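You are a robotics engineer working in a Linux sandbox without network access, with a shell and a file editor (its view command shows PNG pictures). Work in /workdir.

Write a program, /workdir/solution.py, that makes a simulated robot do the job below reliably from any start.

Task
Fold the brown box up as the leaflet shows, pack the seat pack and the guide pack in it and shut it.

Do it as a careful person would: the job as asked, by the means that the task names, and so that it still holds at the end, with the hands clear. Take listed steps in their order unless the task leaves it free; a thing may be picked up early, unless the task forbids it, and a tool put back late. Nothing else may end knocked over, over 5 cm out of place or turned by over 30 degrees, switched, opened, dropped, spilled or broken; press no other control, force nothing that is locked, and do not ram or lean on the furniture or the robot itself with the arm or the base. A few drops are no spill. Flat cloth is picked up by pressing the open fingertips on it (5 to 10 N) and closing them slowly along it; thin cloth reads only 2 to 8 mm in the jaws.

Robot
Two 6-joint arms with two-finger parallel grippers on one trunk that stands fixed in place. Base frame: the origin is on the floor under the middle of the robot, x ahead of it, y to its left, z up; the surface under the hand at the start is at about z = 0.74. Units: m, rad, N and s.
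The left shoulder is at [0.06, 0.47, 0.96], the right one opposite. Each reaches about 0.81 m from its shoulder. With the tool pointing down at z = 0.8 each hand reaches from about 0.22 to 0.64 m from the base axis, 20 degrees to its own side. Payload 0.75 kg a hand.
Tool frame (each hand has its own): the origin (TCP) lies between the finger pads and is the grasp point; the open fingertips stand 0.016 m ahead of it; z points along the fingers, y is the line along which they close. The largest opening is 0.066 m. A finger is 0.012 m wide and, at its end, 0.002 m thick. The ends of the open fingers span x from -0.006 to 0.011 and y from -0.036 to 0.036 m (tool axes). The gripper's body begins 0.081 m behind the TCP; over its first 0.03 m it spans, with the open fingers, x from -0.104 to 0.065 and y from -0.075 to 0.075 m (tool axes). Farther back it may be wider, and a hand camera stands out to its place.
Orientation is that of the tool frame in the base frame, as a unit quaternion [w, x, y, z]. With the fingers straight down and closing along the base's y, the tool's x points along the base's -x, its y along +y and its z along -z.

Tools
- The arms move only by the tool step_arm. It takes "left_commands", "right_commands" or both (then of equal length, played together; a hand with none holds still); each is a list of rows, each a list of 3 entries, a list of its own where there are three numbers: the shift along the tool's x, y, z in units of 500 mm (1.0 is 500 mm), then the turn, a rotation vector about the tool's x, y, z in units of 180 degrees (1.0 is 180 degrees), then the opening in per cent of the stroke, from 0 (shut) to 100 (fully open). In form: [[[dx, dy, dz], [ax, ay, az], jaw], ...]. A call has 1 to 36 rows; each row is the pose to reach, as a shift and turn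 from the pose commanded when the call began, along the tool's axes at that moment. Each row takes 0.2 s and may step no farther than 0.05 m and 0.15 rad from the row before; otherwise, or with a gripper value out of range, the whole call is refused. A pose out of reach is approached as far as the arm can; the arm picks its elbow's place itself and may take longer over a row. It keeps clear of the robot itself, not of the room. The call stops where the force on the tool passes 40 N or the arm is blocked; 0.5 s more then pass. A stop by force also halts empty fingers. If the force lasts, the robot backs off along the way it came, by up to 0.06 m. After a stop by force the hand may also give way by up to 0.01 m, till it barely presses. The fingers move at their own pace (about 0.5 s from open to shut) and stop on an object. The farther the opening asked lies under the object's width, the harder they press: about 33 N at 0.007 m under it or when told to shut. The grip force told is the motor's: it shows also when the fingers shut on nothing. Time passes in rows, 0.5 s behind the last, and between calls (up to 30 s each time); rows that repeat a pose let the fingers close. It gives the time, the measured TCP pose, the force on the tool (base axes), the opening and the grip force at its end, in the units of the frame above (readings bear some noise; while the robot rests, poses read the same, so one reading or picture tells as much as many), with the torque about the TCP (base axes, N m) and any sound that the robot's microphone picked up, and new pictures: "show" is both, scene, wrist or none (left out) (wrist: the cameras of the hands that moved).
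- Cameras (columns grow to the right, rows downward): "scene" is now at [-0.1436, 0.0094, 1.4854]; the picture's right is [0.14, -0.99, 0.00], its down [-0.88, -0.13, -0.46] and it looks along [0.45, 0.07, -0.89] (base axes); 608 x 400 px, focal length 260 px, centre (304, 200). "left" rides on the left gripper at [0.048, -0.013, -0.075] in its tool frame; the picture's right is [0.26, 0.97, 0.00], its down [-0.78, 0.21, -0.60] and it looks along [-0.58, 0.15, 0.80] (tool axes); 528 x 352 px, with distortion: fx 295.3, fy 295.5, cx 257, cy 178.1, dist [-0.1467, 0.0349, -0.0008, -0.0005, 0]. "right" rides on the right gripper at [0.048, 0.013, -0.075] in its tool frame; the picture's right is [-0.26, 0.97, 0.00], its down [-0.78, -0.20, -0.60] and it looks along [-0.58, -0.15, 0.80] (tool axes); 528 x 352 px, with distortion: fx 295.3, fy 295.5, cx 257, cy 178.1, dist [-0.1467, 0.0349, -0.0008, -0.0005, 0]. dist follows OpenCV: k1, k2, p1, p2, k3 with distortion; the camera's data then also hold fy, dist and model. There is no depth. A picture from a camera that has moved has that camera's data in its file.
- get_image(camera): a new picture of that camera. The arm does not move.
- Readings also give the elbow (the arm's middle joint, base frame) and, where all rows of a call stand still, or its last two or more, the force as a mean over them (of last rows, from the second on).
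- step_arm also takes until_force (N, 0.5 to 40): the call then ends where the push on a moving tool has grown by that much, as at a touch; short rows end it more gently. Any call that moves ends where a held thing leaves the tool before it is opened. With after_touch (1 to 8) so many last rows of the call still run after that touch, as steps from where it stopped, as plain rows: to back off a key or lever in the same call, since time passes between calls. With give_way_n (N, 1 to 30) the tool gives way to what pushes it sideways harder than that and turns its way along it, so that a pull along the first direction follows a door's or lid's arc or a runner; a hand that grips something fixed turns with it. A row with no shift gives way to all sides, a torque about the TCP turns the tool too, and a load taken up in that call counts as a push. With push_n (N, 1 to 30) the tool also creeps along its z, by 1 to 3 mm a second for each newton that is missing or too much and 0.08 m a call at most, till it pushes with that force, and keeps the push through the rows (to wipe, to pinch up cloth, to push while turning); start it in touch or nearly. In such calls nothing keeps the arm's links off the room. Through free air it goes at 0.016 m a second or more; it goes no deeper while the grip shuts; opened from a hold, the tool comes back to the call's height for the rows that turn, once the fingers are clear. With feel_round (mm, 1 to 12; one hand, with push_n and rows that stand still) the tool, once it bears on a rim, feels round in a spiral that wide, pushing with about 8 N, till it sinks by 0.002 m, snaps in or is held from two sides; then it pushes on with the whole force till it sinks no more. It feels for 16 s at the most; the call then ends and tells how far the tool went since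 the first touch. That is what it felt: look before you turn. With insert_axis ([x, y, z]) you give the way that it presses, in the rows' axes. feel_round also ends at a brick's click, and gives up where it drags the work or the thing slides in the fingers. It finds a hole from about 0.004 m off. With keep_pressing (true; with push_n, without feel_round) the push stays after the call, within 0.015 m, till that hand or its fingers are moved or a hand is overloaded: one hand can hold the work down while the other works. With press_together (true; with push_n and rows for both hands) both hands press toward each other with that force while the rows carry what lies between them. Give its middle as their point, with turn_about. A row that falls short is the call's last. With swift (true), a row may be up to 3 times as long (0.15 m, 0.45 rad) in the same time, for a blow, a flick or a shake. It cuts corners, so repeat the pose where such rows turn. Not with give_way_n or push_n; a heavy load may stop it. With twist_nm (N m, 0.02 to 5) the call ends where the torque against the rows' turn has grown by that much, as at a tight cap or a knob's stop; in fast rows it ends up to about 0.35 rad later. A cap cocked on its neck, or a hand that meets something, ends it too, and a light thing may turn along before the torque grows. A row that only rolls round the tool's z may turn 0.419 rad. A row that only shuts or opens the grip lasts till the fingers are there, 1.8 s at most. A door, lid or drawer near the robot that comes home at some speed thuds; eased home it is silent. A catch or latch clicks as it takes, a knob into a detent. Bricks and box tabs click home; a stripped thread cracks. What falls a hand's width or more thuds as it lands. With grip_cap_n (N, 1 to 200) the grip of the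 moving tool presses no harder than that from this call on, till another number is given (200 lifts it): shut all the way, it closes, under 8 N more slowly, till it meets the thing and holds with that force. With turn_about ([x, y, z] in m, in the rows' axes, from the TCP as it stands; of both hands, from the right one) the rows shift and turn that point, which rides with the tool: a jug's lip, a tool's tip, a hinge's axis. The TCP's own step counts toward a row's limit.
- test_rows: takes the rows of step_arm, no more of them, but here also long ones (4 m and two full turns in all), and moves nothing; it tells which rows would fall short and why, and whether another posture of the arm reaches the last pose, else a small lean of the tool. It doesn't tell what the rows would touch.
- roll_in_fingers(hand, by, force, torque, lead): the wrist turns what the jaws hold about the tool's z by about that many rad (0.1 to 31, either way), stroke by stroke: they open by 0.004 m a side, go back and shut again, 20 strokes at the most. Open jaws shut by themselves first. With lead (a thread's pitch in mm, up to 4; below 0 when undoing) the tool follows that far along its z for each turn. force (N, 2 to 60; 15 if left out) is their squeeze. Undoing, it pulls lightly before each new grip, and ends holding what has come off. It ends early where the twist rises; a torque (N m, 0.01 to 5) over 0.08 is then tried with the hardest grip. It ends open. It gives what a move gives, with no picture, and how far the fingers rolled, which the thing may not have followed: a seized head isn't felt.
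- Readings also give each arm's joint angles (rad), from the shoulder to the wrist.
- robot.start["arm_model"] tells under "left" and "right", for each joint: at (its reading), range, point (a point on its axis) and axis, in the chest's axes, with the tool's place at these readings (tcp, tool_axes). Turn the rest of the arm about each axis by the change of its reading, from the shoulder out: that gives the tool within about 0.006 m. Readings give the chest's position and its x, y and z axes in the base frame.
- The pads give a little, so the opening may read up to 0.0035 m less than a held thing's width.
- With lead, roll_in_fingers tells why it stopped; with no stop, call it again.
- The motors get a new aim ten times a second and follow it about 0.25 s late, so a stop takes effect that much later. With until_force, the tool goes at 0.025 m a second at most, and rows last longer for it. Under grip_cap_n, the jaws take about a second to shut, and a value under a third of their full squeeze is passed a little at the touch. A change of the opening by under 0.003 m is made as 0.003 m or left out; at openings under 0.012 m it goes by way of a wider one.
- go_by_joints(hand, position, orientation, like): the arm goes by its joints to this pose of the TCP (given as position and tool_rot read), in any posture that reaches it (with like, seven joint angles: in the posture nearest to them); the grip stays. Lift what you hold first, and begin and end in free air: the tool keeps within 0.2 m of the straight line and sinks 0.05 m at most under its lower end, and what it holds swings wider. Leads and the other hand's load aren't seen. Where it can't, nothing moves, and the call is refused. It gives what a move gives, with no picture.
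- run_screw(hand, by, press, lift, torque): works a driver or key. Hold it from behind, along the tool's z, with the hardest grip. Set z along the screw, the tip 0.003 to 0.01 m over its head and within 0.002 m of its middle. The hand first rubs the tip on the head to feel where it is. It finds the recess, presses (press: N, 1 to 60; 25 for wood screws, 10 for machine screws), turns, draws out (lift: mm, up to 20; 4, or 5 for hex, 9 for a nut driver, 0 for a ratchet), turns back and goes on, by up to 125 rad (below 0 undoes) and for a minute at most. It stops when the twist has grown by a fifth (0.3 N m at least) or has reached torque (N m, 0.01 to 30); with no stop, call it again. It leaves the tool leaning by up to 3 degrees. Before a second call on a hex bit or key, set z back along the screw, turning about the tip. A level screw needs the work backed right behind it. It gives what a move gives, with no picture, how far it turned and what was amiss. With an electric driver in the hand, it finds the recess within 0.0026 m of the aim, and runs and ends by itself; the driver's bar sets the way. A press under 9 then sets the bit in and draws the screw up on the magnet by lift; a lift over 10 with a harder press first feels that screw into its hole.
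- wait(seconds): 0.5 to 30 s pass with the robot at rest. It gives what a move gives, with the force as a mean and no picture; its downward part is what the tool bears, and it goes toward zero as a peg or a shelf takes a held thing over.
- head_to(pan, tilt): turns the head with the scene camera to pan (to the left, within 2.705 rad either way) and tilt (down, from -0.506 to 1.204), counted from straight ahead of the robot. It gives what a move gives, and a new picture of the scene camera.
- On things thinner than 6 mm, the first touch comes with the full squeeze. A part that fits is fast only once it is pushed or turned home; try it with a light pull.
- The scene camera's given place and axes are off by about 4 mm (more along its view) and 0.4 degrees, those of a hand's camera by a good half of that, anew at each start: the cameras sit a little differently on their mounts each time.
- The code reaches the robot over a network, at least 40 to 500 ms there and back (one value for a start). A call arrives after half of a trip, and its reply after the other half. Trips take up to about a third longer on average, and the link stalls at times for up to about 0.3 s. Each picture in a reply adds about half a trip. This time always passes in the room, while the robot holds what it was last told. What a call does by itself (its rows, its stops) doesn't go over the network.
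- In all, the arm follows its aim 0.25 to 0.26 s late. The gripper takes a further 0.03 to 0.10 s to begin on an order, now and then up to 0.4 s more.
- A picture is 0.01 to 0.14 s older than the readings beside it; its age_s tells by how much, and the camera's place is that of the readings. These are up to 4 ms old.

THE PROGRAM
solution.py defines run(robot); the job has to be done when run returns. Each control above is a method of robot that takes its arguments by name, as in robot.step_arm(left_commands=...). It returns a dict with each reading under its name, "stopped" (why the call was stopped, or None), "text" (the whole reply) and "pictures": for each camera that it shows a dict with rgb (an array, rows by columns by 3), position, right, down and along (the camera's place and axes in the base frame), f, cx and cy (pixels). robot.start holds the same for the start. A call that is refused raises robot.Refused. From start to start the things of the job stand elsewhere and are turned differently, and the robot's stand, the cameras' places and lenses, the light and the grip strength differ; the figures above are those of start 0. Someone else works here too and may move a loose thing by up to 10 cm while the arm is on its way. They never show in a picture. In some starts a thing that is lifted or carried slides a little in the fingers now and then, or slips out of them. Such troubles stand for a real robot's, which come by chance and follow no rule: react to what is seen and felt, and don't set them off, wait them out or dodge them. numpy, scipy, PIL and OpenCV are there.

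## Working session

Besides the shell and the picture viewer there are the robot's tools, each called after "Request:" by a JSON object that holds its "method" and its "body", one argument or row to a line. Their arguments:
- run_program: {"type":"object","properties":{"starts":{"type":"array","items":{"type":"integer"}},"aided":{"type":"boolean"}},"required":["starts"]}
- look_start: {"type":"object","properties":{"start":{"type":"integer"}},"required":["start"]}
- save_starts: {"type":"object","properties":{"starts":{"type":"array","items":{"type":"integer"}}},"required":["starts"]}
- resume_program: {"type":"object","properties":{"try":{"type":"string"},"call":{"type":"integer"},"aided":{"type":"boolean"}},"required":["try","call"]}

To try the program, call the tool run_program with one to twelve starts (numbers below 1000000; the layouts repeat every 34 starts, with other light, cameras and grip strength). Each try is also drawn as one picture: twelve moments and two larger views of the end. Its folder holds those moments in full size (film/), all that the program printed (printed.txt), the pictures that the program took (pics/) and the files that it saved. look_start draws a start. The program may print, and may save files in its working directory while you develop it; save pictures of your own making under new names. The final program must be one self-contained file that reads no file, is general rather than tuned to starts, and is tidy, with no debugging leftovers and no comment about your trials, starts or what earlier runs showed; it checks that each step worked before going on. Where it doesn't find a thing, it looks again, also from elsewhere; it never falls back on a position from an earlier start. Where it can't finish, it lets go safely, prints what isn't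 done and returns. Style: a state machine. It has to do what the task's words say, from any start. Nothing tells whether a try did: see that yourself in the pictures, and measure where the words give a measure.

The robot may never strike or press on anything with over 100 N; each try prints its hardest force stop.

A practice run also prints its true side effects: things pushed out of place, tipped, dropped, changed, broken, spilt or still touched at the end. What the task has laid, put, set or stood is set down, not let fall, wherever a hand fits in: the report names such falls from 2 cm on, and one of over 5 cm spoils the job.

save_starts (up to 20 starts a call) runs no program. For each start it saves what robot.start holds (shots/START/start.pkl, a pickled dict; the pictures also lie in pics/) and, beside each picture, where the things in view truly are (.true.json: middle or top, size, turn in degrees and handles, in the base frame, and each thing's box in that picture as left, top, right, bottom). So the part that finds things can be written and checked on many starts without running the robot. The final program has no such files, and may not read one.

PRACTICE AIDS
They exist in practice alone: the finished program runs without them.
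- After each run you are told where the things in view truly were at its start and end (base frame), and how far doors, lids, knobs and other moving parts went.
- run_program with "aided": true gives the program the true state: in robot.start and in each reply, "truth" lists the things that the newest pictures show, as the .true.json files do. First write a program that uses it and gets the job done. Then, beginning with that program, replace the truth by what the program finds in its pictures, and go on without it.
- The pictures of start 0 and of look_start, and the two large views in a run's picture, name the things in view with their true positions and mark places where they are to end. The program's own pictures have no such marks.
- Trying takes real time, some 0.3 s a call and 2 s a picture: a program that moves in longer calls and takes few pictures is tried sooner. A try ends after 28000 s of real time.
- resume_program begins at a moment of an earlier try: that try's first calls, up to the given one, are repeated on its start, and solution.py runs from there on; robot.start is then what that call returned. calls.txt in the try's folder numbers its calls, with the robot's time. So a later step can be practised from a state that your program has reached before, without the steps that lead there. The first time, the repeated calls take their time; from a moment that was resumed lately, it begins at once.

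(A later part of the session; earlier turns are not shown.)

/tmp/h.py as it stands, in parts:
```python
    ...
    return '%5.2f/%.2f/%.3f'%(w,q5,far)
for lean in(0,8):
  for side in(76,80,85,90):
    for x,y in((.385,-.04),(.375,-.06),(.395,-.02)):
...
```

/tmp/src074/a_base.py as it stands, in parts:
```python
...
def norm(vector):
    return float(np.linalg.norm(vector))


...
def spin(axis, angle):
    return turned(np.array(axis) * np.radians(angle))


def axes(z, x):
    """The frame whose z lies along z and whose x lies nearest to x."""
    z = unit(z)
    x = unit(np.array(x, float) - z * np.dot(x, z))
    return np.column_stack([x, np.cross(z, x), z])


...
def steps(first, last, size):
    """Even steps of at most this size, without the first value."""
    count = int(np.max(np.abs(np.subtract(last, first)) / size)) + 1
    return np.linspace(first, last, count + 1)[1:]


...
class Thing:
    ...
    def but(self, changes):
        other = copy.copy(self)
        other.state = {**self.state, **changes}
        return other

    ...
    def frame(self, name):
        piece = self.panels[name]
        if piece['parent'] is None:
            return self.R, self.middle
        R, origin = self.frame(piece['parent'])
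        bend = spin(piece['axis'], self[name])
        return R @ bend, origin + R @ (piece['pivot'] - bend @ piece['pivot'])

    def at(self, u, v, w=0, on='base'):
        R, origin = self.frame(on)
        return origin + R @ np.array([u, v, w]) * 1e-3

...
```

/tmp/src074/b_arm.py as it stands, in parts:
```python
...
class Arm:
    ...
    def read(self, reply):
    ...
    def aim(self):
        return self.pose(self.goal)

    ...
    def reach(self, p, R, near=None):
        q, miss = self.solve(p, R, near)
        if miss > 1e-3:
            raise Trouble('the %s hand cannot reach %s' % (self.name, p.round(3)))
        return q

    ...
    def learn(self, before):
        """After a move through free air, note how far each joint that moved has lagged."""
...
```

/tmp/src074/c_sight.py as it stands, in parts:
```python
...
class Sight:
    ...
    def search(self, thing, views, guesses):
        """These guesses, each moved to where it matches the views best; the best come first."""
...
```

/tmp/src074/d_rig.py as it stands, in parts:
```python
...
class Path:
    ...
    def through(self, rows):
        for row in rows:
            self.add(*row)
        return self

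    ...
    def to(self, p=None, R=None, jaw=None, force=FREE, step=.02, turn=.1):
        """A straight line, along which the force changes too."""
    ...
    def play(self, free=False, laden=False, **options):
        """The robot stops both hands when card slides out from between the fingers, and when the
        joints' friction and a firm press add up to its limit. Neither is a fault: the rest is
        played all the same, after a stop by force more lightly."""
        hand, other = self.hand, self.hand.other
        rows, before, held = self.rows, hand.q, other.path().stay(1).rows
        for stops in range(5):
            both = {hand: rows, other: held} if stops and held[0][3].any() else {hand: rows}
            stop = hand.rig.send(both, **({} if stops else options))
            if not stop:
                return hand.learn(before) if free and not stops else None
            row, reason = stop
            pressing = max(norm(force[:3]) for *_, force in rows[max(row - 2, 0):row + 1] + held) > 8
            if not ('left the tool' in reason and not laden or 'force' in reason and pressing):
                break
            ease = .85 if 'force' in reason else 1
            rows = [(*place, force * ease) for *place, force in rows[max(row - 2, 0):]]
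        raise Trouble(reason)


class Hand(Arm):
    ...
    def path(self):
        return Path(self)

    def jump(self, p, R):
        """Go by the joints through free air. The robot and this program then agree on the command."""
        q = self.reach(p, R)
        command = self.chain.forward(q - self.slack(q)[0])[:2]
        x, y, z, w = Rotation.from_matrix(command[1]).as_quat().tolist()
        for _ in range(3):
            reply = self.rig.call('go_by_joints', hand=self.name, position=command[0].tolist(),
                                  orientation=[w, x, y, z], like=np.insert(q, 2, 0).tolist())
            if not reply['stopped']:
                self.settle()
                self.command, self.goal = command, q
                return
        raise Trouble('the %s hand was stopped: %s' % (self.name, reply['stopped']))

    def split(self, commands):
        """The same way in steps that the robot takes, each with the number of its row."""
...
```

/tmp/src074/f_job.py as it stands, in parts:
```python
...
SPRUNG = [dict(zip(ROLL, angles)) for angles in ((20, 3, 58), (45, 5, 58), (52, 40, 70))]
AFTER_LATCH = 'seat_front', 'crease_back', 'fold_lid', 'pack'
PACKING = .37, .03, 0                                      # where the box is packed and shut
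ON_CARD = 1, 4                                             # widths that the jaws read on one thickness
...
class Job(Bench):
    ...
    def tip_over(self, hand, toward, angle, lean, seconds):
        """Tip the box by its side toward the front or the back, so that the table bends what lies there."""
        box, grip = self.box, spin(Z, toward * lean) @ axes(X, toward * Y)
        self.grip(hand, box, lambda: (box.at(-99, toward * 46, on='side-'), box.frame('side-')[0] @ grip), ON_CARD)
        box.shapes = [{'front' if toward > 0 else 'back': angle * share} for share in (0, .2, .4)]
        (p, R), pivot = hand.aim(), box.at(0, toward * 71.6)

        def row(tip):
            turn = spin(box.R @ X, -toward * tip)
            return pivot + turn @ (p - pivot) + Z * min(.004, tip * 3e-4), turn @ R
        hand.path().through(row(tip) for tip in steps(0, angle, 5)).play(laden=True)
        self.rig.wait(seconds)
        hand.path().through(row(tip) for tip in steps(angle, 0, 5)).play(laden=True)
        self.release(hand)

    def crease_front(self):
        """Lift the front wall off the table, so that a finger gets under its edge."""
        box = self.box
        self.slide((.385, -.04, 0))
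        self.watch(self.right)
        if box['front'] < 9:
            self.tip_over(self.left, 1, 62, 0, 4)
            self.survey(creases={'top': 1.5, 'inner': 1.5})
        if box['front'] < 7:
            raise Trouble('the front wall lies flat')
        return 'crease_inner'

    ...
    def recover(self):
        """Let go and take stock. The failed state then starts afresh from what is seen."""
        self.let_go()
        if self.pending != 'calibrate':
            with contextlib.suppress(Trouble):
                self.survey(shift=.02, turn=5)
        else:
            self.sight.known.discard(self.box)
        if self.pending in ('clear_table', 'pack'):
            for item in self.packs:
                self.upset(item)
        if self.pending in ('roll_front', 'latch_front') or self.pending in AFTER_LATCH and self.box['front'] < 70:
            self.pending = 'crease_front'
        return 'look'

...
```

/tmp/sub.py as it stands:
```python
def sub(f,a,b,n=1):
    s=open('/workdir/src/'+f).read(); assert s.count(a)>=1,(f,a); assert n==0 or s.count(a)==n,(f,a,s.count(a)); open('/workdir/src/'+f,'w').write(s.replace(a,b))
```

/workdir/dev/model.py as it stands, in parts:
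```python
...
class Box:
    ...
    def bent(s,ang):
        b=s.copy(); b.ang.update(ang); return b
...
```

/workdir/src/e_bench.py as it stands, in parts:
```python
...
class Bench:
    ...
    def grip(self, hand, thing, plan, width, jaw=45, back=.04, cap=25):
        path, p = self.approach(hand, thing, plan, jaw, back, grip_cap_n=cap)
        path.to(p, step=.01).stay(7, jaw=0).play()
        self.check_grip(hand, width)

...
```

```bash
cd /workdir; python3 - <<'E'
exec(open('/workdir/dev/sub.py').read())
sub('f_job.py','''        box, grip = self.box, spin(Z, toward * lean) @ axes(X, toward * Y)
        self.grip(hand, box, lambda: (box.at(-99, toward * 46, on='side-'), box.frame('side-')[0] @ grip), ON_CARD)
        box.shapes = [{'front' if toward > 0 else 'back': angle * share} for share in (0, .2, .4)]
        (p, R), pivot = hand.aim(), box.at(0, toward * 71.6)

        def row(tip):
            turn = spin(box.R @ X, -toward * tip)
            return pivot + turn @ (p - pivot) + Z * min(.004, tip * 3e-4), turn @ R
        hand.path().through(row(tip) for tip in steps(0, angle, 5)).play(laden=True)
''','''        box, grip = self.box, spin(Z, toward * lean) @ axes(X, toward * Y)

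        def pose(bent):
            return bent.at(-99, toward * 46, on='side-'), bent.frame('side-')[0] @ grip
        self.grip(hand, box, lambda: pose(box), ON_CARD)
        box.shapes = [{'front' if toward > 0 else 'back': angle * share} for share in (0, .2, .4)]
        (p, R), pivot = pose(box.but({'side-': max(box['side-'], 87)})), box.at(0, toward * 71.6)

        def row(tip):
            turn = spin(box.R @ X, -toward * tip)
            return pivot + turn @ (p - pivot) + Z * min(.004, tip * 3e-4), turn @ R
        hand.path().to(p, R).through(row(tip) for tip in steps(0, angle, 5)).play(laden=True)
''')
sub('d_rig.py','''                return hand.learn(before) if free and not stops else None
''','''                return hand.arrive(before) if free and not stops else None
''')
sub('d_rig.py','''    def jump(self, p, R):
        """Go by the joints through free air. The robot and this program then agree on the command."""
        q = self.reach(p, R)
''','''    def arrive(self, before):
        """End a move through free air. A wide miss means that an overload has changed the robot's command."""
        if norm(self.pose()[0] - self.aim()[0]) > .015:
            self.jump(*self.aim(), self.goal)
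        else:
            self.learn(before)

    def jump(self, p, R, near=None):
        """Go by the joints through free air. The robot and this program then agree on the command."""
        q = self.reach(p, R, near)
''')
E
python3 dev/dry2.py 0 -v 2>&1 | tail -22 | cut -c1-260; python3 dev/build.py from=076_start113:160 until=latch_front
```

```text
0 look 6s  {}
0 calibrate 50s l room 0.43 q5 1.01 far 0.556; r room 0.77 q5 0.63 far 0.437; {}
0 clear_table 34s l room 0.28 q5 0.65 far 0.549; {}
0 turn_blank 0s  {}
0 raise_sides 198s r room 0.20 q5 0.56 far 0.568; {}
0 fold_ears 156s l room 0.33 q5 0.54 far 0.502; r room 0.17 q5 0.49 far 0.589; {'r.big/l.rail': (8, 92)}
0 crease_front 42s l room 0.20 q5 0.34 far 0.526; r room 0.43 q5 0.64 far 0.513; {}
0 crease_inner 23s l room 0.20 q5 0.51 far 0.567; {}
0 roll_front 32s l room 0.46 q5 0.46 far 0.479; r room 0.53 q5 0.54 far 0.451; {}
0 latch_front 40s l room 0.44 q5 0.79 far 0.480; r room 0.21 q5 0.54 far 0.576; {'r.f/l.rail': (10, 139)}
0 seat_front 51s l room 0.18 q5 1.20 far 0.592; {}
0 crease_back 36s r room 0.29 q5 0.36 far 0.574; {}
0 fold_lid 126s l room 0.17 q5 0.66 far 0.570; r room 0.43 q5 0.50 far 0.503; {}
0 pack 45s l room 0.33 q5 0.65 far 0.542; {}
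0 shut 126s l room 0.64 q5 0.62 far 0.404; r room 0.25 q5 0.56 far 0.552; {}
time 966 calls 233 pics 157
built
```

Request:
{"method": "resume_program", "body": {
  "try": "076_start113",
  "call": 160,
  "aided": true
}}

```text
start 113: the program ran to its end; ended at 657 s after 144 calls; force stops 0; side effects: none; picture: runs/077_start113/film.png
truly, at the start (base frame, m): brown box middle [0.424, -0.222, 0.741], turned 166.0 degrees; seat pack middle [0.357, 0.148, 0.752], turned -60.0 degrees; brown box inside top [0.423, -0.223, 0.743], turned 166.0 degrees; guide pack middle [0.535, 0.14, 0.75], turned 176.0 degrees; brown box right side middle [0.323, -0.197, 0.741], turned to 0.0 degrees (shut 90.0, open 0.0); brown box right front ear middle [0.346, -0.105, 0.741], turned to -0.0 degrees (shut 90.0, open 0.0); brown box right back ear middle [0.301, -0.287, 0.741], turned to 0.0 degrees (shut 90.0, open 0.0); brown box front wall middle [0.446, -0.131, 0.741], turned to -0.0 degrees (shut 90.0, open 0.0); brown box wall top middle [0.452, -0.107, 0.741], turned to -0.0 degrees (shut 90.0, open 0.0); brown box inner wall middle [0.458, -0.083, 0.741], turned to 0.0 degrees (shut 90.0, open 0.0); brown box back wall middle [0.401, -0.312, 0.741], turned to -0.0 degrees (shut 90.0, open 0.0); brown box right lid wing middle [0.289, -0.378, 0.741], turned to 0.0 degrees (shut 90.0, open 0.0); brown box left side middle [0.524, -0.246, 0.741], turned to 0.0 degrees (shut 90.0, open 0.0); brown box left front ear middle [0.546, -0.154, 0.741], turned to -0.0 degrees (shut 90.0, open 0.0); brown box lid middle [0.38, -0.398, 0.741], turned to 0.0 degrees (shut 90.0, open 0.0); brown box left back ear middle [0.501, -0.336, 0.741], turned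 to 0.0 degrees (shut 90.0, open 0.0)
truly, at the end (base frame, m): brown box middle [0.384, -0.039, 0.742], turned -176.0 degrees; seat pack middle [0.369, 0.249, 0.752], turned -90.0 degrees; brown box inside top [0.384, -0.041, 0.743], turned -176.0 degrees; guide pack middle [0.488, 0.246, 0.75], turned -90.0 degrees; brown box inner wall middle [0.375, 0.103, 0.751], turned to -1.0 degrees (shut 90.0, open 0.0); brown box wall top middle [0.376, 0.078, 0.748], turned to -1.5 degrees (shut 90.0, open 0.0); brown box right front ear middle [0.32, 0.028, 0.768], turned to 82.6 degrees (shut 90.0, open 0.0); brown box front wall middle [0.378, 0.054, 0.745], turned to 8.3 degrees (shut 90.0, open 0.0); brown box left front ear middle [0.436, 0.035, 0.766], turned to 85.8 degrees (shut 90.0, open 0.0); brown box right side middle [0.299, -0.045, 0.763], turned to 79.3 degrees (shut 90.0, open 0.0); brown box left side middle [0.468, -0.034, 0.763], turned to 83.4 degrees (shut 90.0, open 0.0); brown box right back ear middle [0.327, -0.113, 0.767], turned to 85.5 degrees (shut 90.0, open 0.0); brown box left back ear middle [0.448, -0.105, 0.766], turned to 85.8 degrees (shut 90.0, open 0.0); brown box lid flap middle [0.402, -0.303, 0.742], turned to 0.0 degrees (shut 90.0, open 0.0); brown box back wall middle [0.39, -0.132, 0.742], turned to -0.2 degrees (shut 90.0, open 0.0); brown box right lid wing middle [0.303, -0.229, 0.742], turned to 0.3 degrees (shut 90.0, open 0.0)
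truly, parts that move: brown box right side turns from 90 (shut) to 0 (open) degrees: 0 at the start, 0 to 134.8 on the way, 79.3 at the end; brown box right front ear turns from 90 (shut) to 0 (open) degrees: -0 at the start, -1.7 to 145.8 on the way, 82.6 at the end; brown box right back ear turns from 90 (shut) to 0 (open) degrees: 0 at the start, -2.1 to 146.3 on the way, 85.5 at the end; brown box front wall turns from 90 (shut) to 0 (open) degrees: -0 at the start, -2.6 to 27 on the way, 8.3 at the end; brown box wall top turns from 90 (shut) to 0 (open) degrees: -0 at the start, -1.5 to 1.6 on the way, -1.5 at the end; brown box inner wall turns from 90 (shut) to 0 (open) degrees: 0 at the start, -1 to 1.5 on the way, -1 at the end; brown box back wall turns from 90 (shut) to 0 (open) degrees: -0 at the start, -1.2 to 0.3 on the way, -0.2 at the end; brown box right lid wing turns from 90 (shut) to 0 (open) degrees: 0 at the start, 0 to 0.3 on the way, 0.3 at the end
```

```bash
cd /workdir; cut -c1-220 runs/077_start113/out.txt | sed -n '1,12p;48,200p'
```

```text
## 160 fold_ears t 308 real 0 box[417 -114 -2] side+ 83 side- 79 
  m 162 press.approach r[2.2 -12.3 53.3] e[2 5 12] F[3 3 -11] w66.0  
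 v 164 press.approach brown sr ok 0.96 moved[0 -0 -0] err[3.5 0.2 0.4] side- 85/79 |  
  m 165 slide.press r[-0.1 -8.6 1.5] e[-0 1 -1] F[-1 -1 -11] w66.0  
  m 166 slide.drag r[-31.8 -86.7 1.4] e[-3 -1 -0] F[-1 -4 -4] w66.0 box[383 -190 0]  
  m 167 slide.drag r[-32.0 -86.9 1.5] e[-0 -0 0] F[-0 0 -10] w66.0  
 v 168 slide.drag brown s ok 0.99 moved[1 1 -0] err[3.9 0.2 0.4] side- 85/79 |  
  m 169 slide.lift r[-0.2 -9.6 71.9] e[1 0 0] F[-2 -1 9] w66.0  
 v 171 fold_ears.slide brown sr ok 0.96 moved[-0 -0 0] err[3.8 -0.1 0.4] side- 85/79 |  
  m 172 fold_ears.watch r[-49.5 -259.9 200.1] e[-1 -1 2] F[-1 0 2] w66.0  
  m 173 press.approach l[-6.2 179.9 31.4] e[-6 5 -5] F[2 -3 0] w65.6  
 v 175 press.approach brown sl ok 0.93 moved[-0 -0 0] err[3.4 -0.5 0.4] side- 85/79 |  
 v 221 crease_front.slide brown sr ok 0.96 moved[-0 -1 -0] err[2.6 -0.5 0.1]  |  
  m 222 crease_front.watch r[-56.2 -318.2 197.2] e[-1 0 -1] F[-3 -1 3] w66.0  
  m 223 grip.approach l[-94.4 47.8 55.3] e[-3 2 -1] F[0 -0 -0] w29.6  
 v 225 grip.approach brown sl ok 0.97 moved[-1 0 0] err[2.1 -0.2 0.2]  |  
  m 226 tip_over.grip l[-84.7 46.3 15.2] e[0 0 -2] F[1 -1 -1] w1.9 side- 79 
  m 227 crease_front.tip_over l[-82.7 74.7 36.3] e[-0 -0 1] F[0 1 2] w1.9 box[384 -21 3] front 26 top 2 side- 87 fe- 83 tilt 27 
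  m 229 crease_front.tip_over l[-79.9 44.7 24.5] e[3 -1 7] F[-1 1 4] w1.9 box[386 -47 2] front 12 
  m 230 tip_over.release l[-87.0 45.0 67.0] e[-2 -1 -0] F[1 -1 -1] w23.0 side- 79 
  m 231 survey.watch l[-34.2 321.1 196.9] e[-2 -0 -1] F[-2 2 4] w66.0  
 v 234 crease_front.survey brown slr ok 0.94 moved[5 -5 1] err[2.3 -2.4 -0.3] fe- 86/83 |  
## 234 crease_inner t 523 real 320  
  m 235 grip.approach l[-26.4 164.7 53.6] e[-1 -1 1] F[1 0 3] w36.0  
 v 237 grip.approach brown sl ok 0.91 moved[-0 1 0] err[1.9 -1.3 0.3] fe- 86/83 |  
  m 238 crease_inner.grip l[-25.4 138.4 22.3] e[-0 -1 -1] F[2 -4 -4] w0.0 box[387 -55 3] front 8 top -0 
crease_inner: the left hand reads a width of 0.0 mm
## 238 recover t 533 real 330  
  m 239 let_go.release l[-26.4 173.5 56.7] e[-1 1 -4] F[-4 8 4] w33.0 box[386 -52 3]  
  m 240 let_go.lift l[-24.6 175.2 178.0] e[2 2 -0] F[-0 -1 -0] w33.0  
  m 241 survey.watch l[-31.8 322.8 198.3] e[0 1 0] F[-1 1 -1] w66.0  
 v 244 recover.survey brown slr ok 0.87 moved[0 -5 0] err[2.2 -1.6 -0.0] fe- 86/83 |  
## 244 look t 543 real 343  
## 246 crease_inner t 547 real 345  
  m 247 grip.approach l[-26.9 165.7 51.6] e[-2 -0 -1] F[-1 1 -2] w35.4  
 v 249 grip.approach brown sl ok 0.81 moved[-1 0 0] err[1.2 -1.2 0.5] fe- 86/83 |  
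  m 250 crease_inner.grip l[-22.0 137.3 21.8] e[3 -2 -1] F[1 -2 -2] w0.0  
crease_inner: the left hand reads a width of 0.0 mm
## 250 recover t 555 real 354  
  m 251 let_go.release l[-25.2 173.1 57.0] e[-0 1 -3] F[-3 5 3] w33.0 box[386 -51 3]  
  m 252 let_go.lift l[-23.3 172.9 177.0] e[2 -0 -1] F[-1 1 0] w33.0  
  m 253 survey.watch l[-28.0 322.5 199.6] e[1 0 1] F[-0 0 -3] w66.0  
  m 254 survey.watch r[-65.3 -317.0 199.8] e[1 -0 1] F[1 0 1] w66.0  
 v 257 recover.survey brown slr ok 0.91 moved[0 1 -0] err[1.7 -0.9 -0.0] fe- 86/83 |  
## 257 look t 568 real 366  
## 259 crease_inner t 571 real 369  
  m 260 grip.approach l[-27.1 165.6 53.7] e[-2 -0 1] F[4 -6 -3] w36.0  
 v 262 grip.approach brown sl ok 0.87 moved[-0 0 0] err[1.0 -0.9 0.1] fe- 86/83 |  
  m 263 crease_inner.grip l[-22.6 138.0 23.0] e[2 -1 0] F[3 -7 -5] w0.0  
crease_inner: the left hand reads a width of 0.0 mm
## 263 recover t 579 real 377  
  m 264 let_go.release l[-24.6 173.0 58.9] e[0 0 -1] F[-2 4 7] w33.0  
  m 265 let_go.lift l[-22.2 175.5 177.5] e[2 3 -1] F[-2 2 3] w33.0  
  m 266 survey.watch l[-27.1 323.3 199.8] e[2 1 2] F[-1 0 -2] w66.0  
  m 267 survey.watch r[-64.1 -316.7 199.2] e[1 0 1] F[2 1 -3] w66.0 box[386 -49 3]  
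 v 270 recover.survey brown slr ok 0.93 moved[-0 1 -0] err[1.1 -1.8 0.2] fe- 86/83 |  
## 270 look t 592 real 392  
## 272 crease_inner t 595 real 395  
  m 273 grip.approach l[-27.4 166.8 52.0] e[-2 1 -0] F[4 -7 -7] w38.1  
 v 275 grip.approach brown sl ok 0.87 moved[0 0 0] err[1.1 -1.2 0.2] fe- 86/83 |  
  m 276 crease_inner.grip l[-23.4 138.3 20.7] e[2 -1 -2] F[0 -1 -1] w0.0  
crease_inner: the left hand reads a width of 0.0 mm
## 276 recover t 604 real 405  
  m 277 let_go.release l[-24.9 171.7 55.5] e[0 -1 -4] F[-5 11 11] w33.0 box[385 -46 4] top -1 
  m 278 let_go.lift l[-23.6 172.4 177.3] e[1 1 -1] F[-1 2 3] w33.0  
  m 279 survey.watch l[-28.0 322.6 198.8] e[0 0 1] F[-2 1 3] w66.0  
  m 280 survey.watch r[-65.8 -317.0 200.3] e[0 -0 2] F[2 1 -0] w66.0  
 v 283 recover.survey brown slr ok 0.92 moved[-0 3 0] err[1.8 -2.1 -0.3] fe- 86/83 |  
## 283 look t 616 real 422  
## 285 crease_inner t 620 real 424  
  m 286 grip.approach l[-26.6 167.0 50.5] e[-2 1 -2] F[1 -2 -1] w38.1  
 v 288 grip.approach brown sl ok 0.84 moved[-0 0 0] err[1.2 -1.6 0.4] fe- 86/83 |  
  m 289 crease_inner.grip l[-23.9 138.1 21.0] e[1 -1 -1] F[2 -5 -5] w0.0  
crease_inner: the left hand reads a width of 0.0 mm
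## 289 recover t 628 real 434  
  m 290 let_go.release l[-24.4 172.3 55.8] e[1 -0 -4] F[-4 8 5] w33.0 box[385 -43 4]  
  m 291 let_go.lift l[-22.2 173.8 176.7] e[2 1 -2] F[-0 -0 2] w33.0  
  m 292 survey.watch l[-23.1 322.7 198.9] e[1 0 1] F[-1 -0 -2] w66.0  
  m 293 survey.watch r[-69.1 -317.0 198.6] e[-0 -1 0] F[2 1 2] w66.0  
 v 296 recover.survey brown slr ok 0.92 moved[-1 3 -0] err[0.8 -1.9 -0.1] fe- 86/83 |  
## 296 look t 640 real 450  
## 298 crease_inner t 644 real 453  
  m 299 grip.approach l[-24.7 167.0 50.4] e[0 1 -2] F[2 -6 -9] w35.5  
 v 301 grip.approach brown sl ok 0.88 moved[0 0 0] err[0.9 -1.9 0.1] fe- 86/83 |  
  m 302 crease_inner.grip l[-25.1 138.5 21.5] e[-0 -1 -1] F[0 0 1] w0.0  
crease_inner: the left hand reads a width of 0.0 mm
  m 303 let_go.release l[-24.3 172.9 57.4] e[1 0 -2] F[-2 4 5] w33.0 box[384 -39 4]  
  m 304 let_go.lift l[-22.9 174.6 176.7] e[1 2 -2] F[-1 1 3] w33.0  
Not done: raising the sides, latching the front wall, raising the back wall, folding the lid's wings and flap, packing the packs, shutting the lid.
## end 304 t 657 real 467   [0.5 0.1 -0.1 -1.9 -0.3 1.1] [1.4 -0.1 0.3 -3.7 -0.8 -4.6]
```

```bash
cd /workdir; sed -i 's/for lean in(0,8):/for lean in(12,16,20):/; s/for side in(76,80,85,90)/for side in(76,79,82,86)/' /tmp/h.py; python3 /tmp/h.py | tail -36; python3 - <<'E'
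import glob,re
for d in sorted(glob.glob('runs/0[67]*_start*/out.txt')):
    L=open(d).read().split('\n'); f=None; tilt=None;side=None
    for i,l in enumerate(L):
        m=re.search(r'(?<!e)\bfront (-?\d+)',l.split('|')[-1]) if l.startswith(('  m',' v')) else None
        if m: f=int(m[1])
        m=re.search(r'side- (-?\d+)',l.split('|')[-1])
        if m: side=int(m[1])
        if 'tip_over.grip l' in l: s0=side; w=l.split()[5]
        if 'crease_front.tip_over' in l and 'tilt' in l and tilt is None: tilt=l.split('tilt')[1].split()[0]
        if l.startswith('##') and 'crease_inner' in l and tilt:
            g=[x for x in L[i:i+5] if 'crease_inner.grip' in x]
            print(d[5:-8],'side',s0,w,'tilt',tilt,'front',f,re.search(r'w\d+\.\d',g[0])[0] if g else '',end=' ; '); break
E
```

```text
12 76 0.385 -0.04  0.20/0.20/0.528  0.13/0.16/0.535  0.06/0.12/0.541  0.01/0.09/0.546  0.28/0.04/0.550  0.25/0.01/0.557 -0.06/0.07/0.564
12 76 0.375 -0.06  0.20/0.19/0.544  0.13/0.14/0.550  0.04/0.09/0.557 -0.01/0.06/0.561 -0.08/0.02/0.566  0.18/0.04/0.573 -0.02/0.10/0.580
12 76 0.395 -0.02  0.20/0.21/0.513  0.14/0.17/0.520  0.07/0.13/0.526  0.03/0.11/0.531  0.34/0.08/0.535  0.31/0.05/0.542  0.29/0.04/0.549
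12 79 0.385 -0.04  0.32/0.27/0.534  0.25/0.23/0.540  0.19/0.18/0.546  0.14/0.15/0.550  0.09/0.12/0.554  0.00/0.07/0.560  0.22/0.02/0.567
12 79 0.375 -0.06  0.29/0.26/0.549  0.26/0.21/0.555  0.18/0.16/0.561  0.13/0.13/0.565  0.07/0.09/0.569  0.17/0.05/0.576  0.14/0.05/0.582
12 79 0.395 -0.02  0.31/0.28/0.520  0.25/0.24/0.525  0.19/0.20/0.531  0.15/0.18/0.535  0.10/0.15/0.539  0.03/0.10/0.546  0.28/0.04/0.552
12 82 0.385 -0.04  0.33/0.35/0.540  0.31/0.30/0.545  0.29/0.25/0.551  0.26/0.22/0.554  0.22/0.19/0.558  0.14/0.14/0.564  0.05/0.09/0.569
12 82 0.375 -0.06  0.27/0.33/0.555  0.25/0.28/0.560  0.23/0.23/0.566  0.21/0.20/0.569  0.19/0.17/0.573  0.12/0.12/0.579  0.13/0.09/0.585
12 82 0.395 -0.02  0.38/0.36/0.526  0.36/0.32/0.531  0.30/0.27/0.536  0.26/0.25/0.540  0.22/0.21/0.544  0.15/0.16/0.549  0.08/0.11/0.555
12 86 0.385 -0.04  0.30/0.44/0.549  0.28/0.40/0.553  0.26/0.35/0.558  0.25/0.31/0.561  0.24/0.28/0.564  0.21/0.23/0.569  0.19/0.19/0.574
12 86 0.375 -0.06  0.24/0.43/0.563  0.22/0.38/0.567  0.20/0.33/0.572  0.18/0.30/0.575  0.17/0.26/0.578  0.14/0.22/0.583  0.11/0.17/0.588
12 86 0.395 -0.02  0.35/0.46/0.535  0.34/0.42/0.539  0.32/0.37/0.544  0.31/0.34/0.547  0.30/0.30/0.550  0.28/0.26/0.555  0.24/0.21/0.559
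16 76 0.385 -0.04  0.31/0.20/0.542  0.24/0.16/0.548  0.15/0.12/0.555  0.08/0.11/0.560  0.22/0.06/0.565  0.18/0.03/0.572 -0.09/0.06/0.579
16 76 0.375 -0.06  0.25/0.19/0.557  0.22/0.15/0.564  0.13/0.10/0.571  0.16/0.06/0.576  0.14/0.02/0.580 -0.07/0.03/0.587  0.04/0.08/0.594
16 76 0.395 -0.02  0.32/0.22/0.527  0.25/0.17/0.533  0.16/0.13/0.540  0.10/0.10/0.545  0.28/0.08/0.549  0.25/0.07/0.556  0.22/0.06/0.563
16 79 0.385 -0.04  0.29/0.28/0.547  0.27/0.23/0.553  0.24/0.19/0.560  0.22/0.16/0.564  0.19/0.13/0.568  0.07/0.08/0.575  0.14/0.02/0.581
16 79 0.375 -0.06  0.23/0.26/0.562  0.20/0.22/0.569  0.17/0.17/0.575  0.15/0.13/0.579  0.12/0.10/0.584  0.04/0.05/0.590  0.03/0.02/0.597
16 79 0.395 -0.02  0.35/0.29/0.532  0.32/0.25/0.539  0.30/0.20/0.545  0.26/0.17/0.549  0.20/0.15/0.553  0.10/0.12/0.560  0.21/0.06/0.566
16 82 0.385 -0.04  0.27/0.35/0.553  0.25/0.31/0.559  0.23/0.26/0.564  0.21/0.23/0.568  0.19/0.19/0.572  0.16/0.15/0.578  0.12/0.10/0.584
16 82 0.375 -0.06  0.21/0.34/0.568  0.18/0.29/0.574  0.15/0.24/0.579  0.13/0.20/0.583  0.10/0.17/0.587  0.06/0.12/0.593  0.01/0.08/0.599
16 82 0.395 -0.02  0.33/0.36/0.539  0.31/0.32/0.544  0.29/0.27/0.550  0.27/0.25/0.554  0.26/0.22/0.557  0.23/0.17/0.563  0.17/0.13/0.569
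16 86 0.385 -0.04  0.24/0.45/0.561  0.22/0.40/0.566  0.20/0.35/0.571  0.18/0.32/0.574  0.16/0.29/0.577  0.13/0.24/0.583  0.10/0.19/0.588
16 86 0.375 -0.06  0.17/0.43/0.576  0.15/0.38/0.580  0.12/0.33/0.585  0.09/0.30/0.589  0.07/0.26/0.592  0.03/0.22/0.597 -0.04/0.17/0.602
16 86 0.395 -0.02  0.30/0.46/0.547  0.28/0.42/0.552  0.26/0.37/0.557  0.25/0.34/0.560  0.23/0.31/0.563  0.21/0.26/0.568  0.18/0.21/0.574
20 76 0.385 -0.04  0.25/0.21/0.555  0.22/0.16/0.562  0.19/0.12/0.569  0.16/0.10/0.574  0.14/0.08/0.579  0.10/0.06/0.586  0.04/0.06/0.593
20 76 0.375 -0.06  0.18/0.20/0.570  0.14/0.15/0.578  0.10/0.12/0.585  0.07/0.08/0.590  0.03/0.05/0.594 -0.04/0.03/0.602 -0.16/0.07/0.609
20 76 0.395 -0.02  0.31/0.23/0.540  0.28/0.18/0.547  0.25/0.14/0.554  0.23/0.11/0.558  0.15/0.08/0.563  0.18/0.06/0.570  0.14/0.07/0.578
20 79 0.385 -0.04  0.23/0.28/0.560  0.20/0.24/0.567  0.17/0.19/0.573  0.15/0.17/0.578  0.12/0.14/0.582  0.08/0.10/0.589  0.03/0.04/0.595
20 79 0.375 -0.06  0.16/0.27/0.576  0.12/0.22/0.582  0.08/0.18/0.589  0.05/0.15/0.593  0.01/0.11/0.597 -0.08/0.05/0.604 -0.16/0.00/0.611
20 79 0.395 -0.02  0.29/0.30/0.545  0.27/0.25/0.552  0.24/0.21/0.558  0.22/0.18/0.563  0.20/0.15/0.567  0.17/0.11/0.574  0.13/0.08/0.580
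20 82 0.385 -0.04  0.21/0.35/0.566  0.18/0.31/0.572  0.15/0.26/0.578  0.13/0.23/0.582  0.10/0.21/0.586  0.06/0.16/0.592  0.01/0.11/0.598
20 82 0.375 -0.06  0.13/0.34/0.581  0.10/0.30/0.587  0.05/0.25/0.593  0.02/0.21/0.597 -0.03/0.18/0.601 -0.15/0.13/0.607 -0.15/0.08/0.613
20 82 0.395 -0.02  0.27/0.37/0.551  0.25/0.32/0.557  0.22/0.28/0.563  0.20/0.25/0.567  0.19/0.22/0.571  0.15/0.18/0.577  0.12/0.14/0.583
20 86 0.385 -0.04  0.18/0.45/0.573  0.15/0.40/0.579  0.12/0.36/0.584  0.10/0.32/0.587  0.07/0.29/0.591  0.03/0.24/0.596 -0.03/0.19/0.602
20 86 0.375 -0.06  0.09/0.43/0.588  0.05/0.38/0.593  0.00/0.33/0.599 -0.04/0.30/0.602 -0.13/0.27/0.606 -0.15/0.22/0.611 -0.15/0.17/0.616
20 86 0.395 -0.02  0.24/0.46/0.559  0.22/0.42/0.564  0.19/0.37/0.570  0.18/0.34/0.573  0.16/0.31/0.577  0.13/0.27/0.582  0.10/0.22/0.587
064_start17 side 86 13.0] tilt 62 front 26 w2.2 ; 066_start1 side 84 16.4] tilt 62 front 27 w2.2 ; 066_start2 side 83 15.8] tilt 62 front 26 w2.0 ; 066_start20 side 87 20.5] tilt 61 front 28 w2.1 ; 066_start23 side 85 14.6] tilt 62 front 27 w2.7 ; 066_start3 side 84 14.9] tilt 61 front 28 w2.2 ; 066_start5 side 84 13.5] tilt 62 front 26 w2.1 ; 066_start6 side 85 15.4] tilt 55 front 23 w3.1 ; 067_start1 side 84 15.0] tilt 63 front 25 w2.2 ; 067_start11 side 86 14.7] tilt 56 front 23 w2.3 ; 067_start13 side 84 15.1] tilt 62 front 27 w2.1 ; 067_start15 side 84 15.4] tilt 62 front 27 w2.2 ; 067_start3 side 84 15.0] tilt 62 front 27 w2.0 ; 067_start4 side 86 15.4] tilt 61 front 27 w2.9 ; 067_start5 side 85 14.6] tilt 62 front 27 w2.1 ; 067_start6 side 85 13.9] tilt 56 front 24 w3.1 ; 067_start7 side 85 14.3] tilt 62 front 26 w2.4 ; 067_start8 side 85 15.1] tilt 62 front 27 w2.0 ; 067_start9 side 86 13.4] tilt 62 front 26 w1.9 ; 070_start14 side 85 15.3] tilt 53 front 22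 w3.4 ; 070_start34 side 86 10.9] tilt 63 front 24 w2.6 ; 070_start44 side 84 13.5] tilt 62 front 27 w2.0 ; 070_start46 side 84 13.0] tilt 62 front 25 w2.0 ; 070_start50 side 86 15.7] tilt 63 front 27 w2.2 ; 070_start51 side 84 14.8] tilt 61 front 25 w2.7 ; 070_start52 side 87 14.9] tilt 55 front 22 w2.8 ; 070_start53 side 84 13.4] tilt 62 front 27 w2.2 ; 070_start54 side 88 13.8] tilt 61 front 27 w3.2 ; 070_start55 side 84 14.9] tilt 62 front 28 w2.2 ; 070_start56 side 85 15.6] tilt 62 front 27 w2.2 ; 070_start57 side 85 13.7] tilt 62 front 25 w2.5 ; 076_start102 side 85 13.5] tilt 63 front 26 w1.9 ; 076_start103 side 85 14.1] tilt 63 front 26 w1.9 ; 076_start104 side 85 12.5] tilt 63 front 26 w2.2 ; 076_start105 side 85 14.7] tilt 61 front 25 w2.2 ; 076_start106 side 85 14.2] tilt 61 front 27 w2.6 ; 076_start107 side 85 13.6] tilt 63 front 26 w2.0 ; 076_start108 side 85 14.7] tilt 62 front 27 w2.1 ; 076_start109 side 87 12.0] tilt 62 front 25 w2.2 ; 076_start110 side 85 13.7] tilt 61 front 26 w2.2 ; 076_start111 side 85 11.5] tilt 62 front 26 w2.3 ; 076_start112 side 84 14.7] tilt 62 front 28 w1.9 ; 076_start113 side 79 16.4] tilt 61 front 30 w2.0 ; 077_start113 side 79 15.2] tilt 27 front 12 w0.0 ; 
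```

```bash
cd /workdir; python3 - <<'E'
exec(open('/workdir/dev/sub.py').read())
sub('f_job.py','''
        def pose(bent):
            return bent.at(-99, toward * 46, on='side-'), bent.frame('side-')[0] @ grip
        self.grip(hand, box, lambda: pose(box), ON_CARD)
''','''        self.grip(hand, box, lambda: (box.at(-99, toward * 46, on='side-'), box.frame('side-')[0] @ grip), ON_CARD)
''')
sub('f_job.py',"pose(box.but({'side-': max(box['side-'], 87)})), box.at","hand.aim(), box.at")
sub('f_job.py',"hand.path().to(p, R).through(row(tip) for tip in steps(0, angle, 5))","hand.path().through(row(tip) for tip in steps(0, angle, 5))")
sub('f_job.py','''        if box['front'] < 9:
            self.tip_over(self.left, 1, 62, 0, 4)
''','''        if box['front'] < 17:
            self.tip_over(self.left, 1, 62, 12, 4)
''')
sub('f_job.py','''        if box['front'] < 7:
''','''        if box['front'] < 14:
''')
sub('f_job.py','''        if self.pending in ('roll_front', 'latch_front') or self.pending in AFTER_LATCH and self.box['front'] < 70:
''','''        if self.pending in BEFORE_LATCH or self.pending in AFTER_LATCH and self.box['front'] < 70:
''')
sub('f_job.py','''AFTER_LATCH = ''','''BEFORE_LATCH = 'crease_inner', 'roll_front', 'latch_front'
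AFTER_LATCH = ''')
E
diff /tmp/src074/f_job.py src/f_job.py; python3 dev/dry2.py 0 -v 2>&1 | grep crease_f | cut -c1-260; grep -h "crease_inner.release\|crease_inner l" runs/07[06]*/out.txt | grep -o "front [0-9]*" | sort | uniq -c | tr '\n' ' '; python3 dev/build.py from=077_start113:222 state=crease_front until=latch_front
```

```text
17a18
> BEFORE_LATCH = 'crease_inner', 'roll_front', 'latch_front'
234,235c235,236
<         if box['front'] < 9:
<             self.tip_over(self.left, 1, 62, 0, 4)
---
>         if box['front'] < 17:
>             self.tip_over(self.left, 1, 62, 12, 4)
237c238
<         if box['front'] < 7:
---
>         if box['front'] < 14:
466c467
<         if self.pending in ('roll_front', 'latch_front') or self.pending in AFTER_LATCH and self.box['front'] < 70:
---
>         if self.pending in BEFORE_LATCH or self.pending in AFTER_LATCH and self.box['front'] < 70:
0 crease_front 41s l room 0.25 q5 0.29 far 0.571; r room 0.43 q5 0.64 far 0.513; {'l.f/side-': (11, 118)}
      2 front 10       1 front 11       1 front 17       2 front 18       3 front 19       8 front 20       6 front 21       3 front 22       1 front 23       1 front 7       9 front 8      11 front 9 built
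```

Request:
{"method": "resume_program", "body": {
  "try": "077_start113",
  "call": 222,
  "aided": true
}}

```text
start 113: the program ran to its end; ended at 585 s after 35 calls; force stops 0; side effects: set box is still touched; set box front is still touched; set box inner is still touched; picture: runs/078_start113/film.png
truly, at the start (base frame, m): brown box middle [0.424, -0.222, 0.741], turned 166.0 degrees; seat pack middle [0.357, 0.148, 0.752], turned -60.0 degrees; brown box inside top [0.423, -0.223, 0.743], turned 166.0 degrees; guide pack middle [0.535, 0.14, 0.75], turned 176.0 degrees; brown box right side middle [0.323, -0.197, 0.741], turned to 0.0 degrees (shut 90.0, open 0.0); brown box right front ear middle [0.346, -0.105, 0.741], turned to -0.0 degrees (shut 90.0, open 0.0); brown box right back ear middle [0.301, -0.287, 0.741], turned to 0.0 degrees (shut 90.0, open 0.0); brown box front wall middle [0.446, -0.131, 0.741], turned to -0.0 degrees (shut 90.0, open 0.0); brown box wall top middle [0.452, -0.107, 0.741], turned to -0.0 degrees (shut 90.0, open 0.0); brown box inner wall middle [0.458, -0.083, 0.741], turned to 0.0 degrees (shut 90.0, open 0.0); brown box back wall middle [0.401, -0.312, 0.741], turned to -0.0 degrees (shut 90.0, open 0.0); brown box right lid wing middle [0.289, -0.378, 0.741], turned to 0.0 degrees (shut 90.0, open 0.0); brown box left side middle [0.524, -0.246, 0.741], turned to 0.0 degrees (shut 90.0, open 0.0); brown box left front ear middle [0.546, -0.154, 0.741], turned to -0.0 degrees (shut 90.0, open 0.0); brown box lid middle [0.38, -0.398, 0.741], turned to 0.0 degrees (shut 90.0, open 0.0); brown box left back ear middle [0.501, -0.336, 0.741], turned to 0.0 degrees (shut 90.0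, open 0.0)
truly, at the end (base frame, m): brown box middle [0.38, -0.049, 0.741], turned -179.0 degrees; seat pack middle [0.369, 0.249, 0.752], turned -90.0 degrees; brown box inside top [0.38, -0.05, 0.743], turned -179.0 degrees; guide pack middle [0.488, 0.246, 0.75], turned -90.0 degrees; brown box right front ear middle [0.324, 0.019, 0.764], turned to 89.9 degrees (shut 90.0, open 0.0); brown box wall top middle [0.379, 0.02, 0.787], turned to 46.3 degrees (shut 90.0, open 0.0); brown box inner wall middle [0.379, 0.014, 0.768], turned to 124.2 degrees (shut 90.0, open 0.0); brown box front wall middle [0.379, 0.023, 0.763], turned to 90.6 degrees (shut 90.0, open 0.0); brown box right back ear middle [0.323, -0.12, 0.764], turned to 85.5 degrees (shut 90.0, open 0.0); brown box right side middle [0.298, -0.05, 0.763], turned to 86.7 degrees (shut 90.0, open 0.0); brown box back wall middle [0.382, -0.142, 0.741], turned to 0.1 degrees (shut 90.0, open 0.0); brown box left back ear middle [0.44, -0.118, 0.764], turned to 85.8 degrees (shut 90.0, open 0.0); brown box left front ear middle [0.435, 0.02, 0.764], turned to 89.9 degrees (shut 90.0, open 0.0); brown box left side middle [0.463, -0.048, 0.763], turned to 86.7 degrees (shut 90.0, open 0.0); brown box lid middle [0.383, -0.23, 0.742], turned to -0.1 degrees (shut 90.0, open 0.0); brown box right lid wing middle [0.29, -0.234, 0.742], turned to 0.2 degrees (shut 90.0, open 0.0)
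truly, parts that move: brown box right side turns from 90 (shut) to 0 (open) degrees: 0 at the start, 0 to 86.7 on the way, 86.7 at the end; brown box right front ear turns from 90 (shut) to 0 (open) degrees: -0 at the start, -1.7 to 145.8 on the way, 89.9 at the end; brown box right back ear turns from 90 (shut) to 0 (open) degrees: 0 at the start, -2.1 to 146.3 on the way, 85.5 at the end; brown box front wall turns from 90 (shut) to 0 (open) degrees: -0 at the start, -2.6 to 90.7 on the way, 90.6 at the end; brown box wall top turns from 90 (shut) to 0 (open) degrees: -0 at the start, -0.1 to 46.3 on the way, 46.3 at the end; brown box inner wall turns from 90 (shut) to 0 (open) degrees: 0 at the start, 0 to 124.2 on the way, 124.2 at the end; brown box back wall turns from 90 (shut) to 0 (open) degrees: -0 at the start, -0.8 to 0.3 on the way, 0.1 at the end; brown box right lid wing turns from 90 (shut) to 0 (open) degrees: 0 at the start, 0 to 0.2 on the way, 0.2 at the end
```

```bash
cd /workdir; cut -c1-220 runs/078_start113/out.txt
```

```text
## 222 crease_front t 499 real 0 box[381 -46 2] side+ 84 side- 79 fe+ 86 fe- 86 be- 86 
  m 223 grip.approach l[-95.0 40.9 51.9] e[-3 3 -4] F[0 -1 2] w29.6 be+ 86 
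 v 225 grip.approach brown sl ok 0.99 moved[-0 -0 0] err[2.3 -0.7 0.2]  |  
  m 226 tip_over.grip l[-85.3 47.4 14.5] e[-1 1 -3] F[1 0 -6] w1.9  
  m 227 crease_front.tip_over l[-85.5 74.2 36.2] e[-1 -1 2] F[0 3 6] w1.9 box[380 -14 -2] front 54 top 5 inner 3 side- 77 tilt 62 
  m 229 crease_front.tip_over l[-85.8 47.3 15.4] e[-1 1 -2] F[-1 2 5] w1.9 box[381 -47 1] front 28 top 1 inner 1 side- 79 
  m 230 tip_over.release l[-95.6 34.9 65.4] e[-2 -1 0] F[-1 1 3] w22.8  
  m 231 survey.watch l[-33.9 321.2 197.5] e[-1 -0 -1] F[-2 2 3] w66.0  
 v 234 crease_front.survey brown slr ok 0.94 moved[-0 -3 -1] err[2.6 -2.5 0.5]  |  
## 234 crease_inner t 523 real 40  
  m 235 grip.approach l[-25.2 163.9 58.9] e[-0 -1 1] F[3 -5 -4] w36.0  
 v 237 grip.approach brown sl ok 0.93 moved[-0 1 0] err[2.7 -1.5 0.2]  |  
  m 238 crease_inner.grip l[-23.6 136.5 28.6] e[1 -2 1] F[-0 1 0] w2.2 box[381 -44 1] front 17 top 13 inner 16 
  m 239 crease_inner l[-24.9 114.1 19.3] e[0 3 -5] F[-1 -1 4] w2.0 box[381 -47 2] front 10 top 10 inner 102 tilt 10 
  m 241 crease_inner l[-25.6 126.2 38.5] e[-1 2 -3] F[1 -1 1] w2.0 box[379 -44 1] front 22 top 1 inner 55 
  m 242 crease_inner.release l[-25.5 136.5 88.7] e[-1 2 -2] F[-1 3 7] w23.0  
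  m 243 survey.watch l[-34.0 321.2 198.5] e[0 0 0] F[-0 1 -2] w66.0  
 v 246 crease_inner.survey brown slr ok 0.91 moved[-2 1 -0] err[2.4 -3.0 0.4]  |  
## 246 roll_front t 550 real 83  
  m 247 press.approach r[-21.3 -29.6 40.6] e[-1 -1 1] F[1 2 0] w66.0  
 v 249 press.approach brown sr ok 0.93 moved[-0 1 -0] err[2.0 -2.0 -0.1]  |  
  m 250 roll_front.press r[-18.9 -12.8 3.5] e[1 -1 0] F[-1 -1 -3] w66.0  
  m 251 roll_front.approach l[-31.1 136.7 71.4] e[-1 2 -0] F[2 -5 -6] w66.0  
 v 253 roll_front.approach brown sl ok 0.86 moved[-0 -1 -0] err[2.2 -2.3 0.1]  |  
  m 254 roll_front l[-29.3 56.1 58.2] e[1 -0 0] F[-1 -1 5] w62.4 front 91 fe+ 91 fe- 90 
  m 256 roll_front l[-30.4 54.3 30.4] e[-0 -2 0] F[-1 -5 -3] w39.4 box[380 -48 1] top 7 inner 100 STOP stopped in row 16 (left hand): the held thing left the tool;
  m 257 roll_front l[-30.3 63.6 23.2] e[-0 -5 7] F[-1 -1 2] w12.2 top 46 inner 123 side+ 87 side- 87 
## 257 latch_front t 585 real 136  
## end 257 t 585 real 136   [0.5 0.1 -0.1 -1.8 -0.4 1.2] [1.4 -0.0 0.0 -4.1 -0.5 -4.5]
```

```bash
cd /workdir; python3 dev/build.py; cat dev/short.sh
```

```text
built
#!/bin/bash
cd /workdir; r=$(ls -d runs/*/ | tail -1 | cut -c6-8); r=${1:-$r}
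for d in runs/${r}_*; do echo "${d#*start}: $(grep '^## end' $d/out.txt | cut -d' ' -f3-5) $(grep -E "^[a-z_]+:|Error|Not done" -A1 $d/out.txt | grep -v '^--' | sed -E 's/^## ([0-9]+).*/@\1;/' | cut -c1-110 | head -12 | tr '\n' ' ')"; done; date
```

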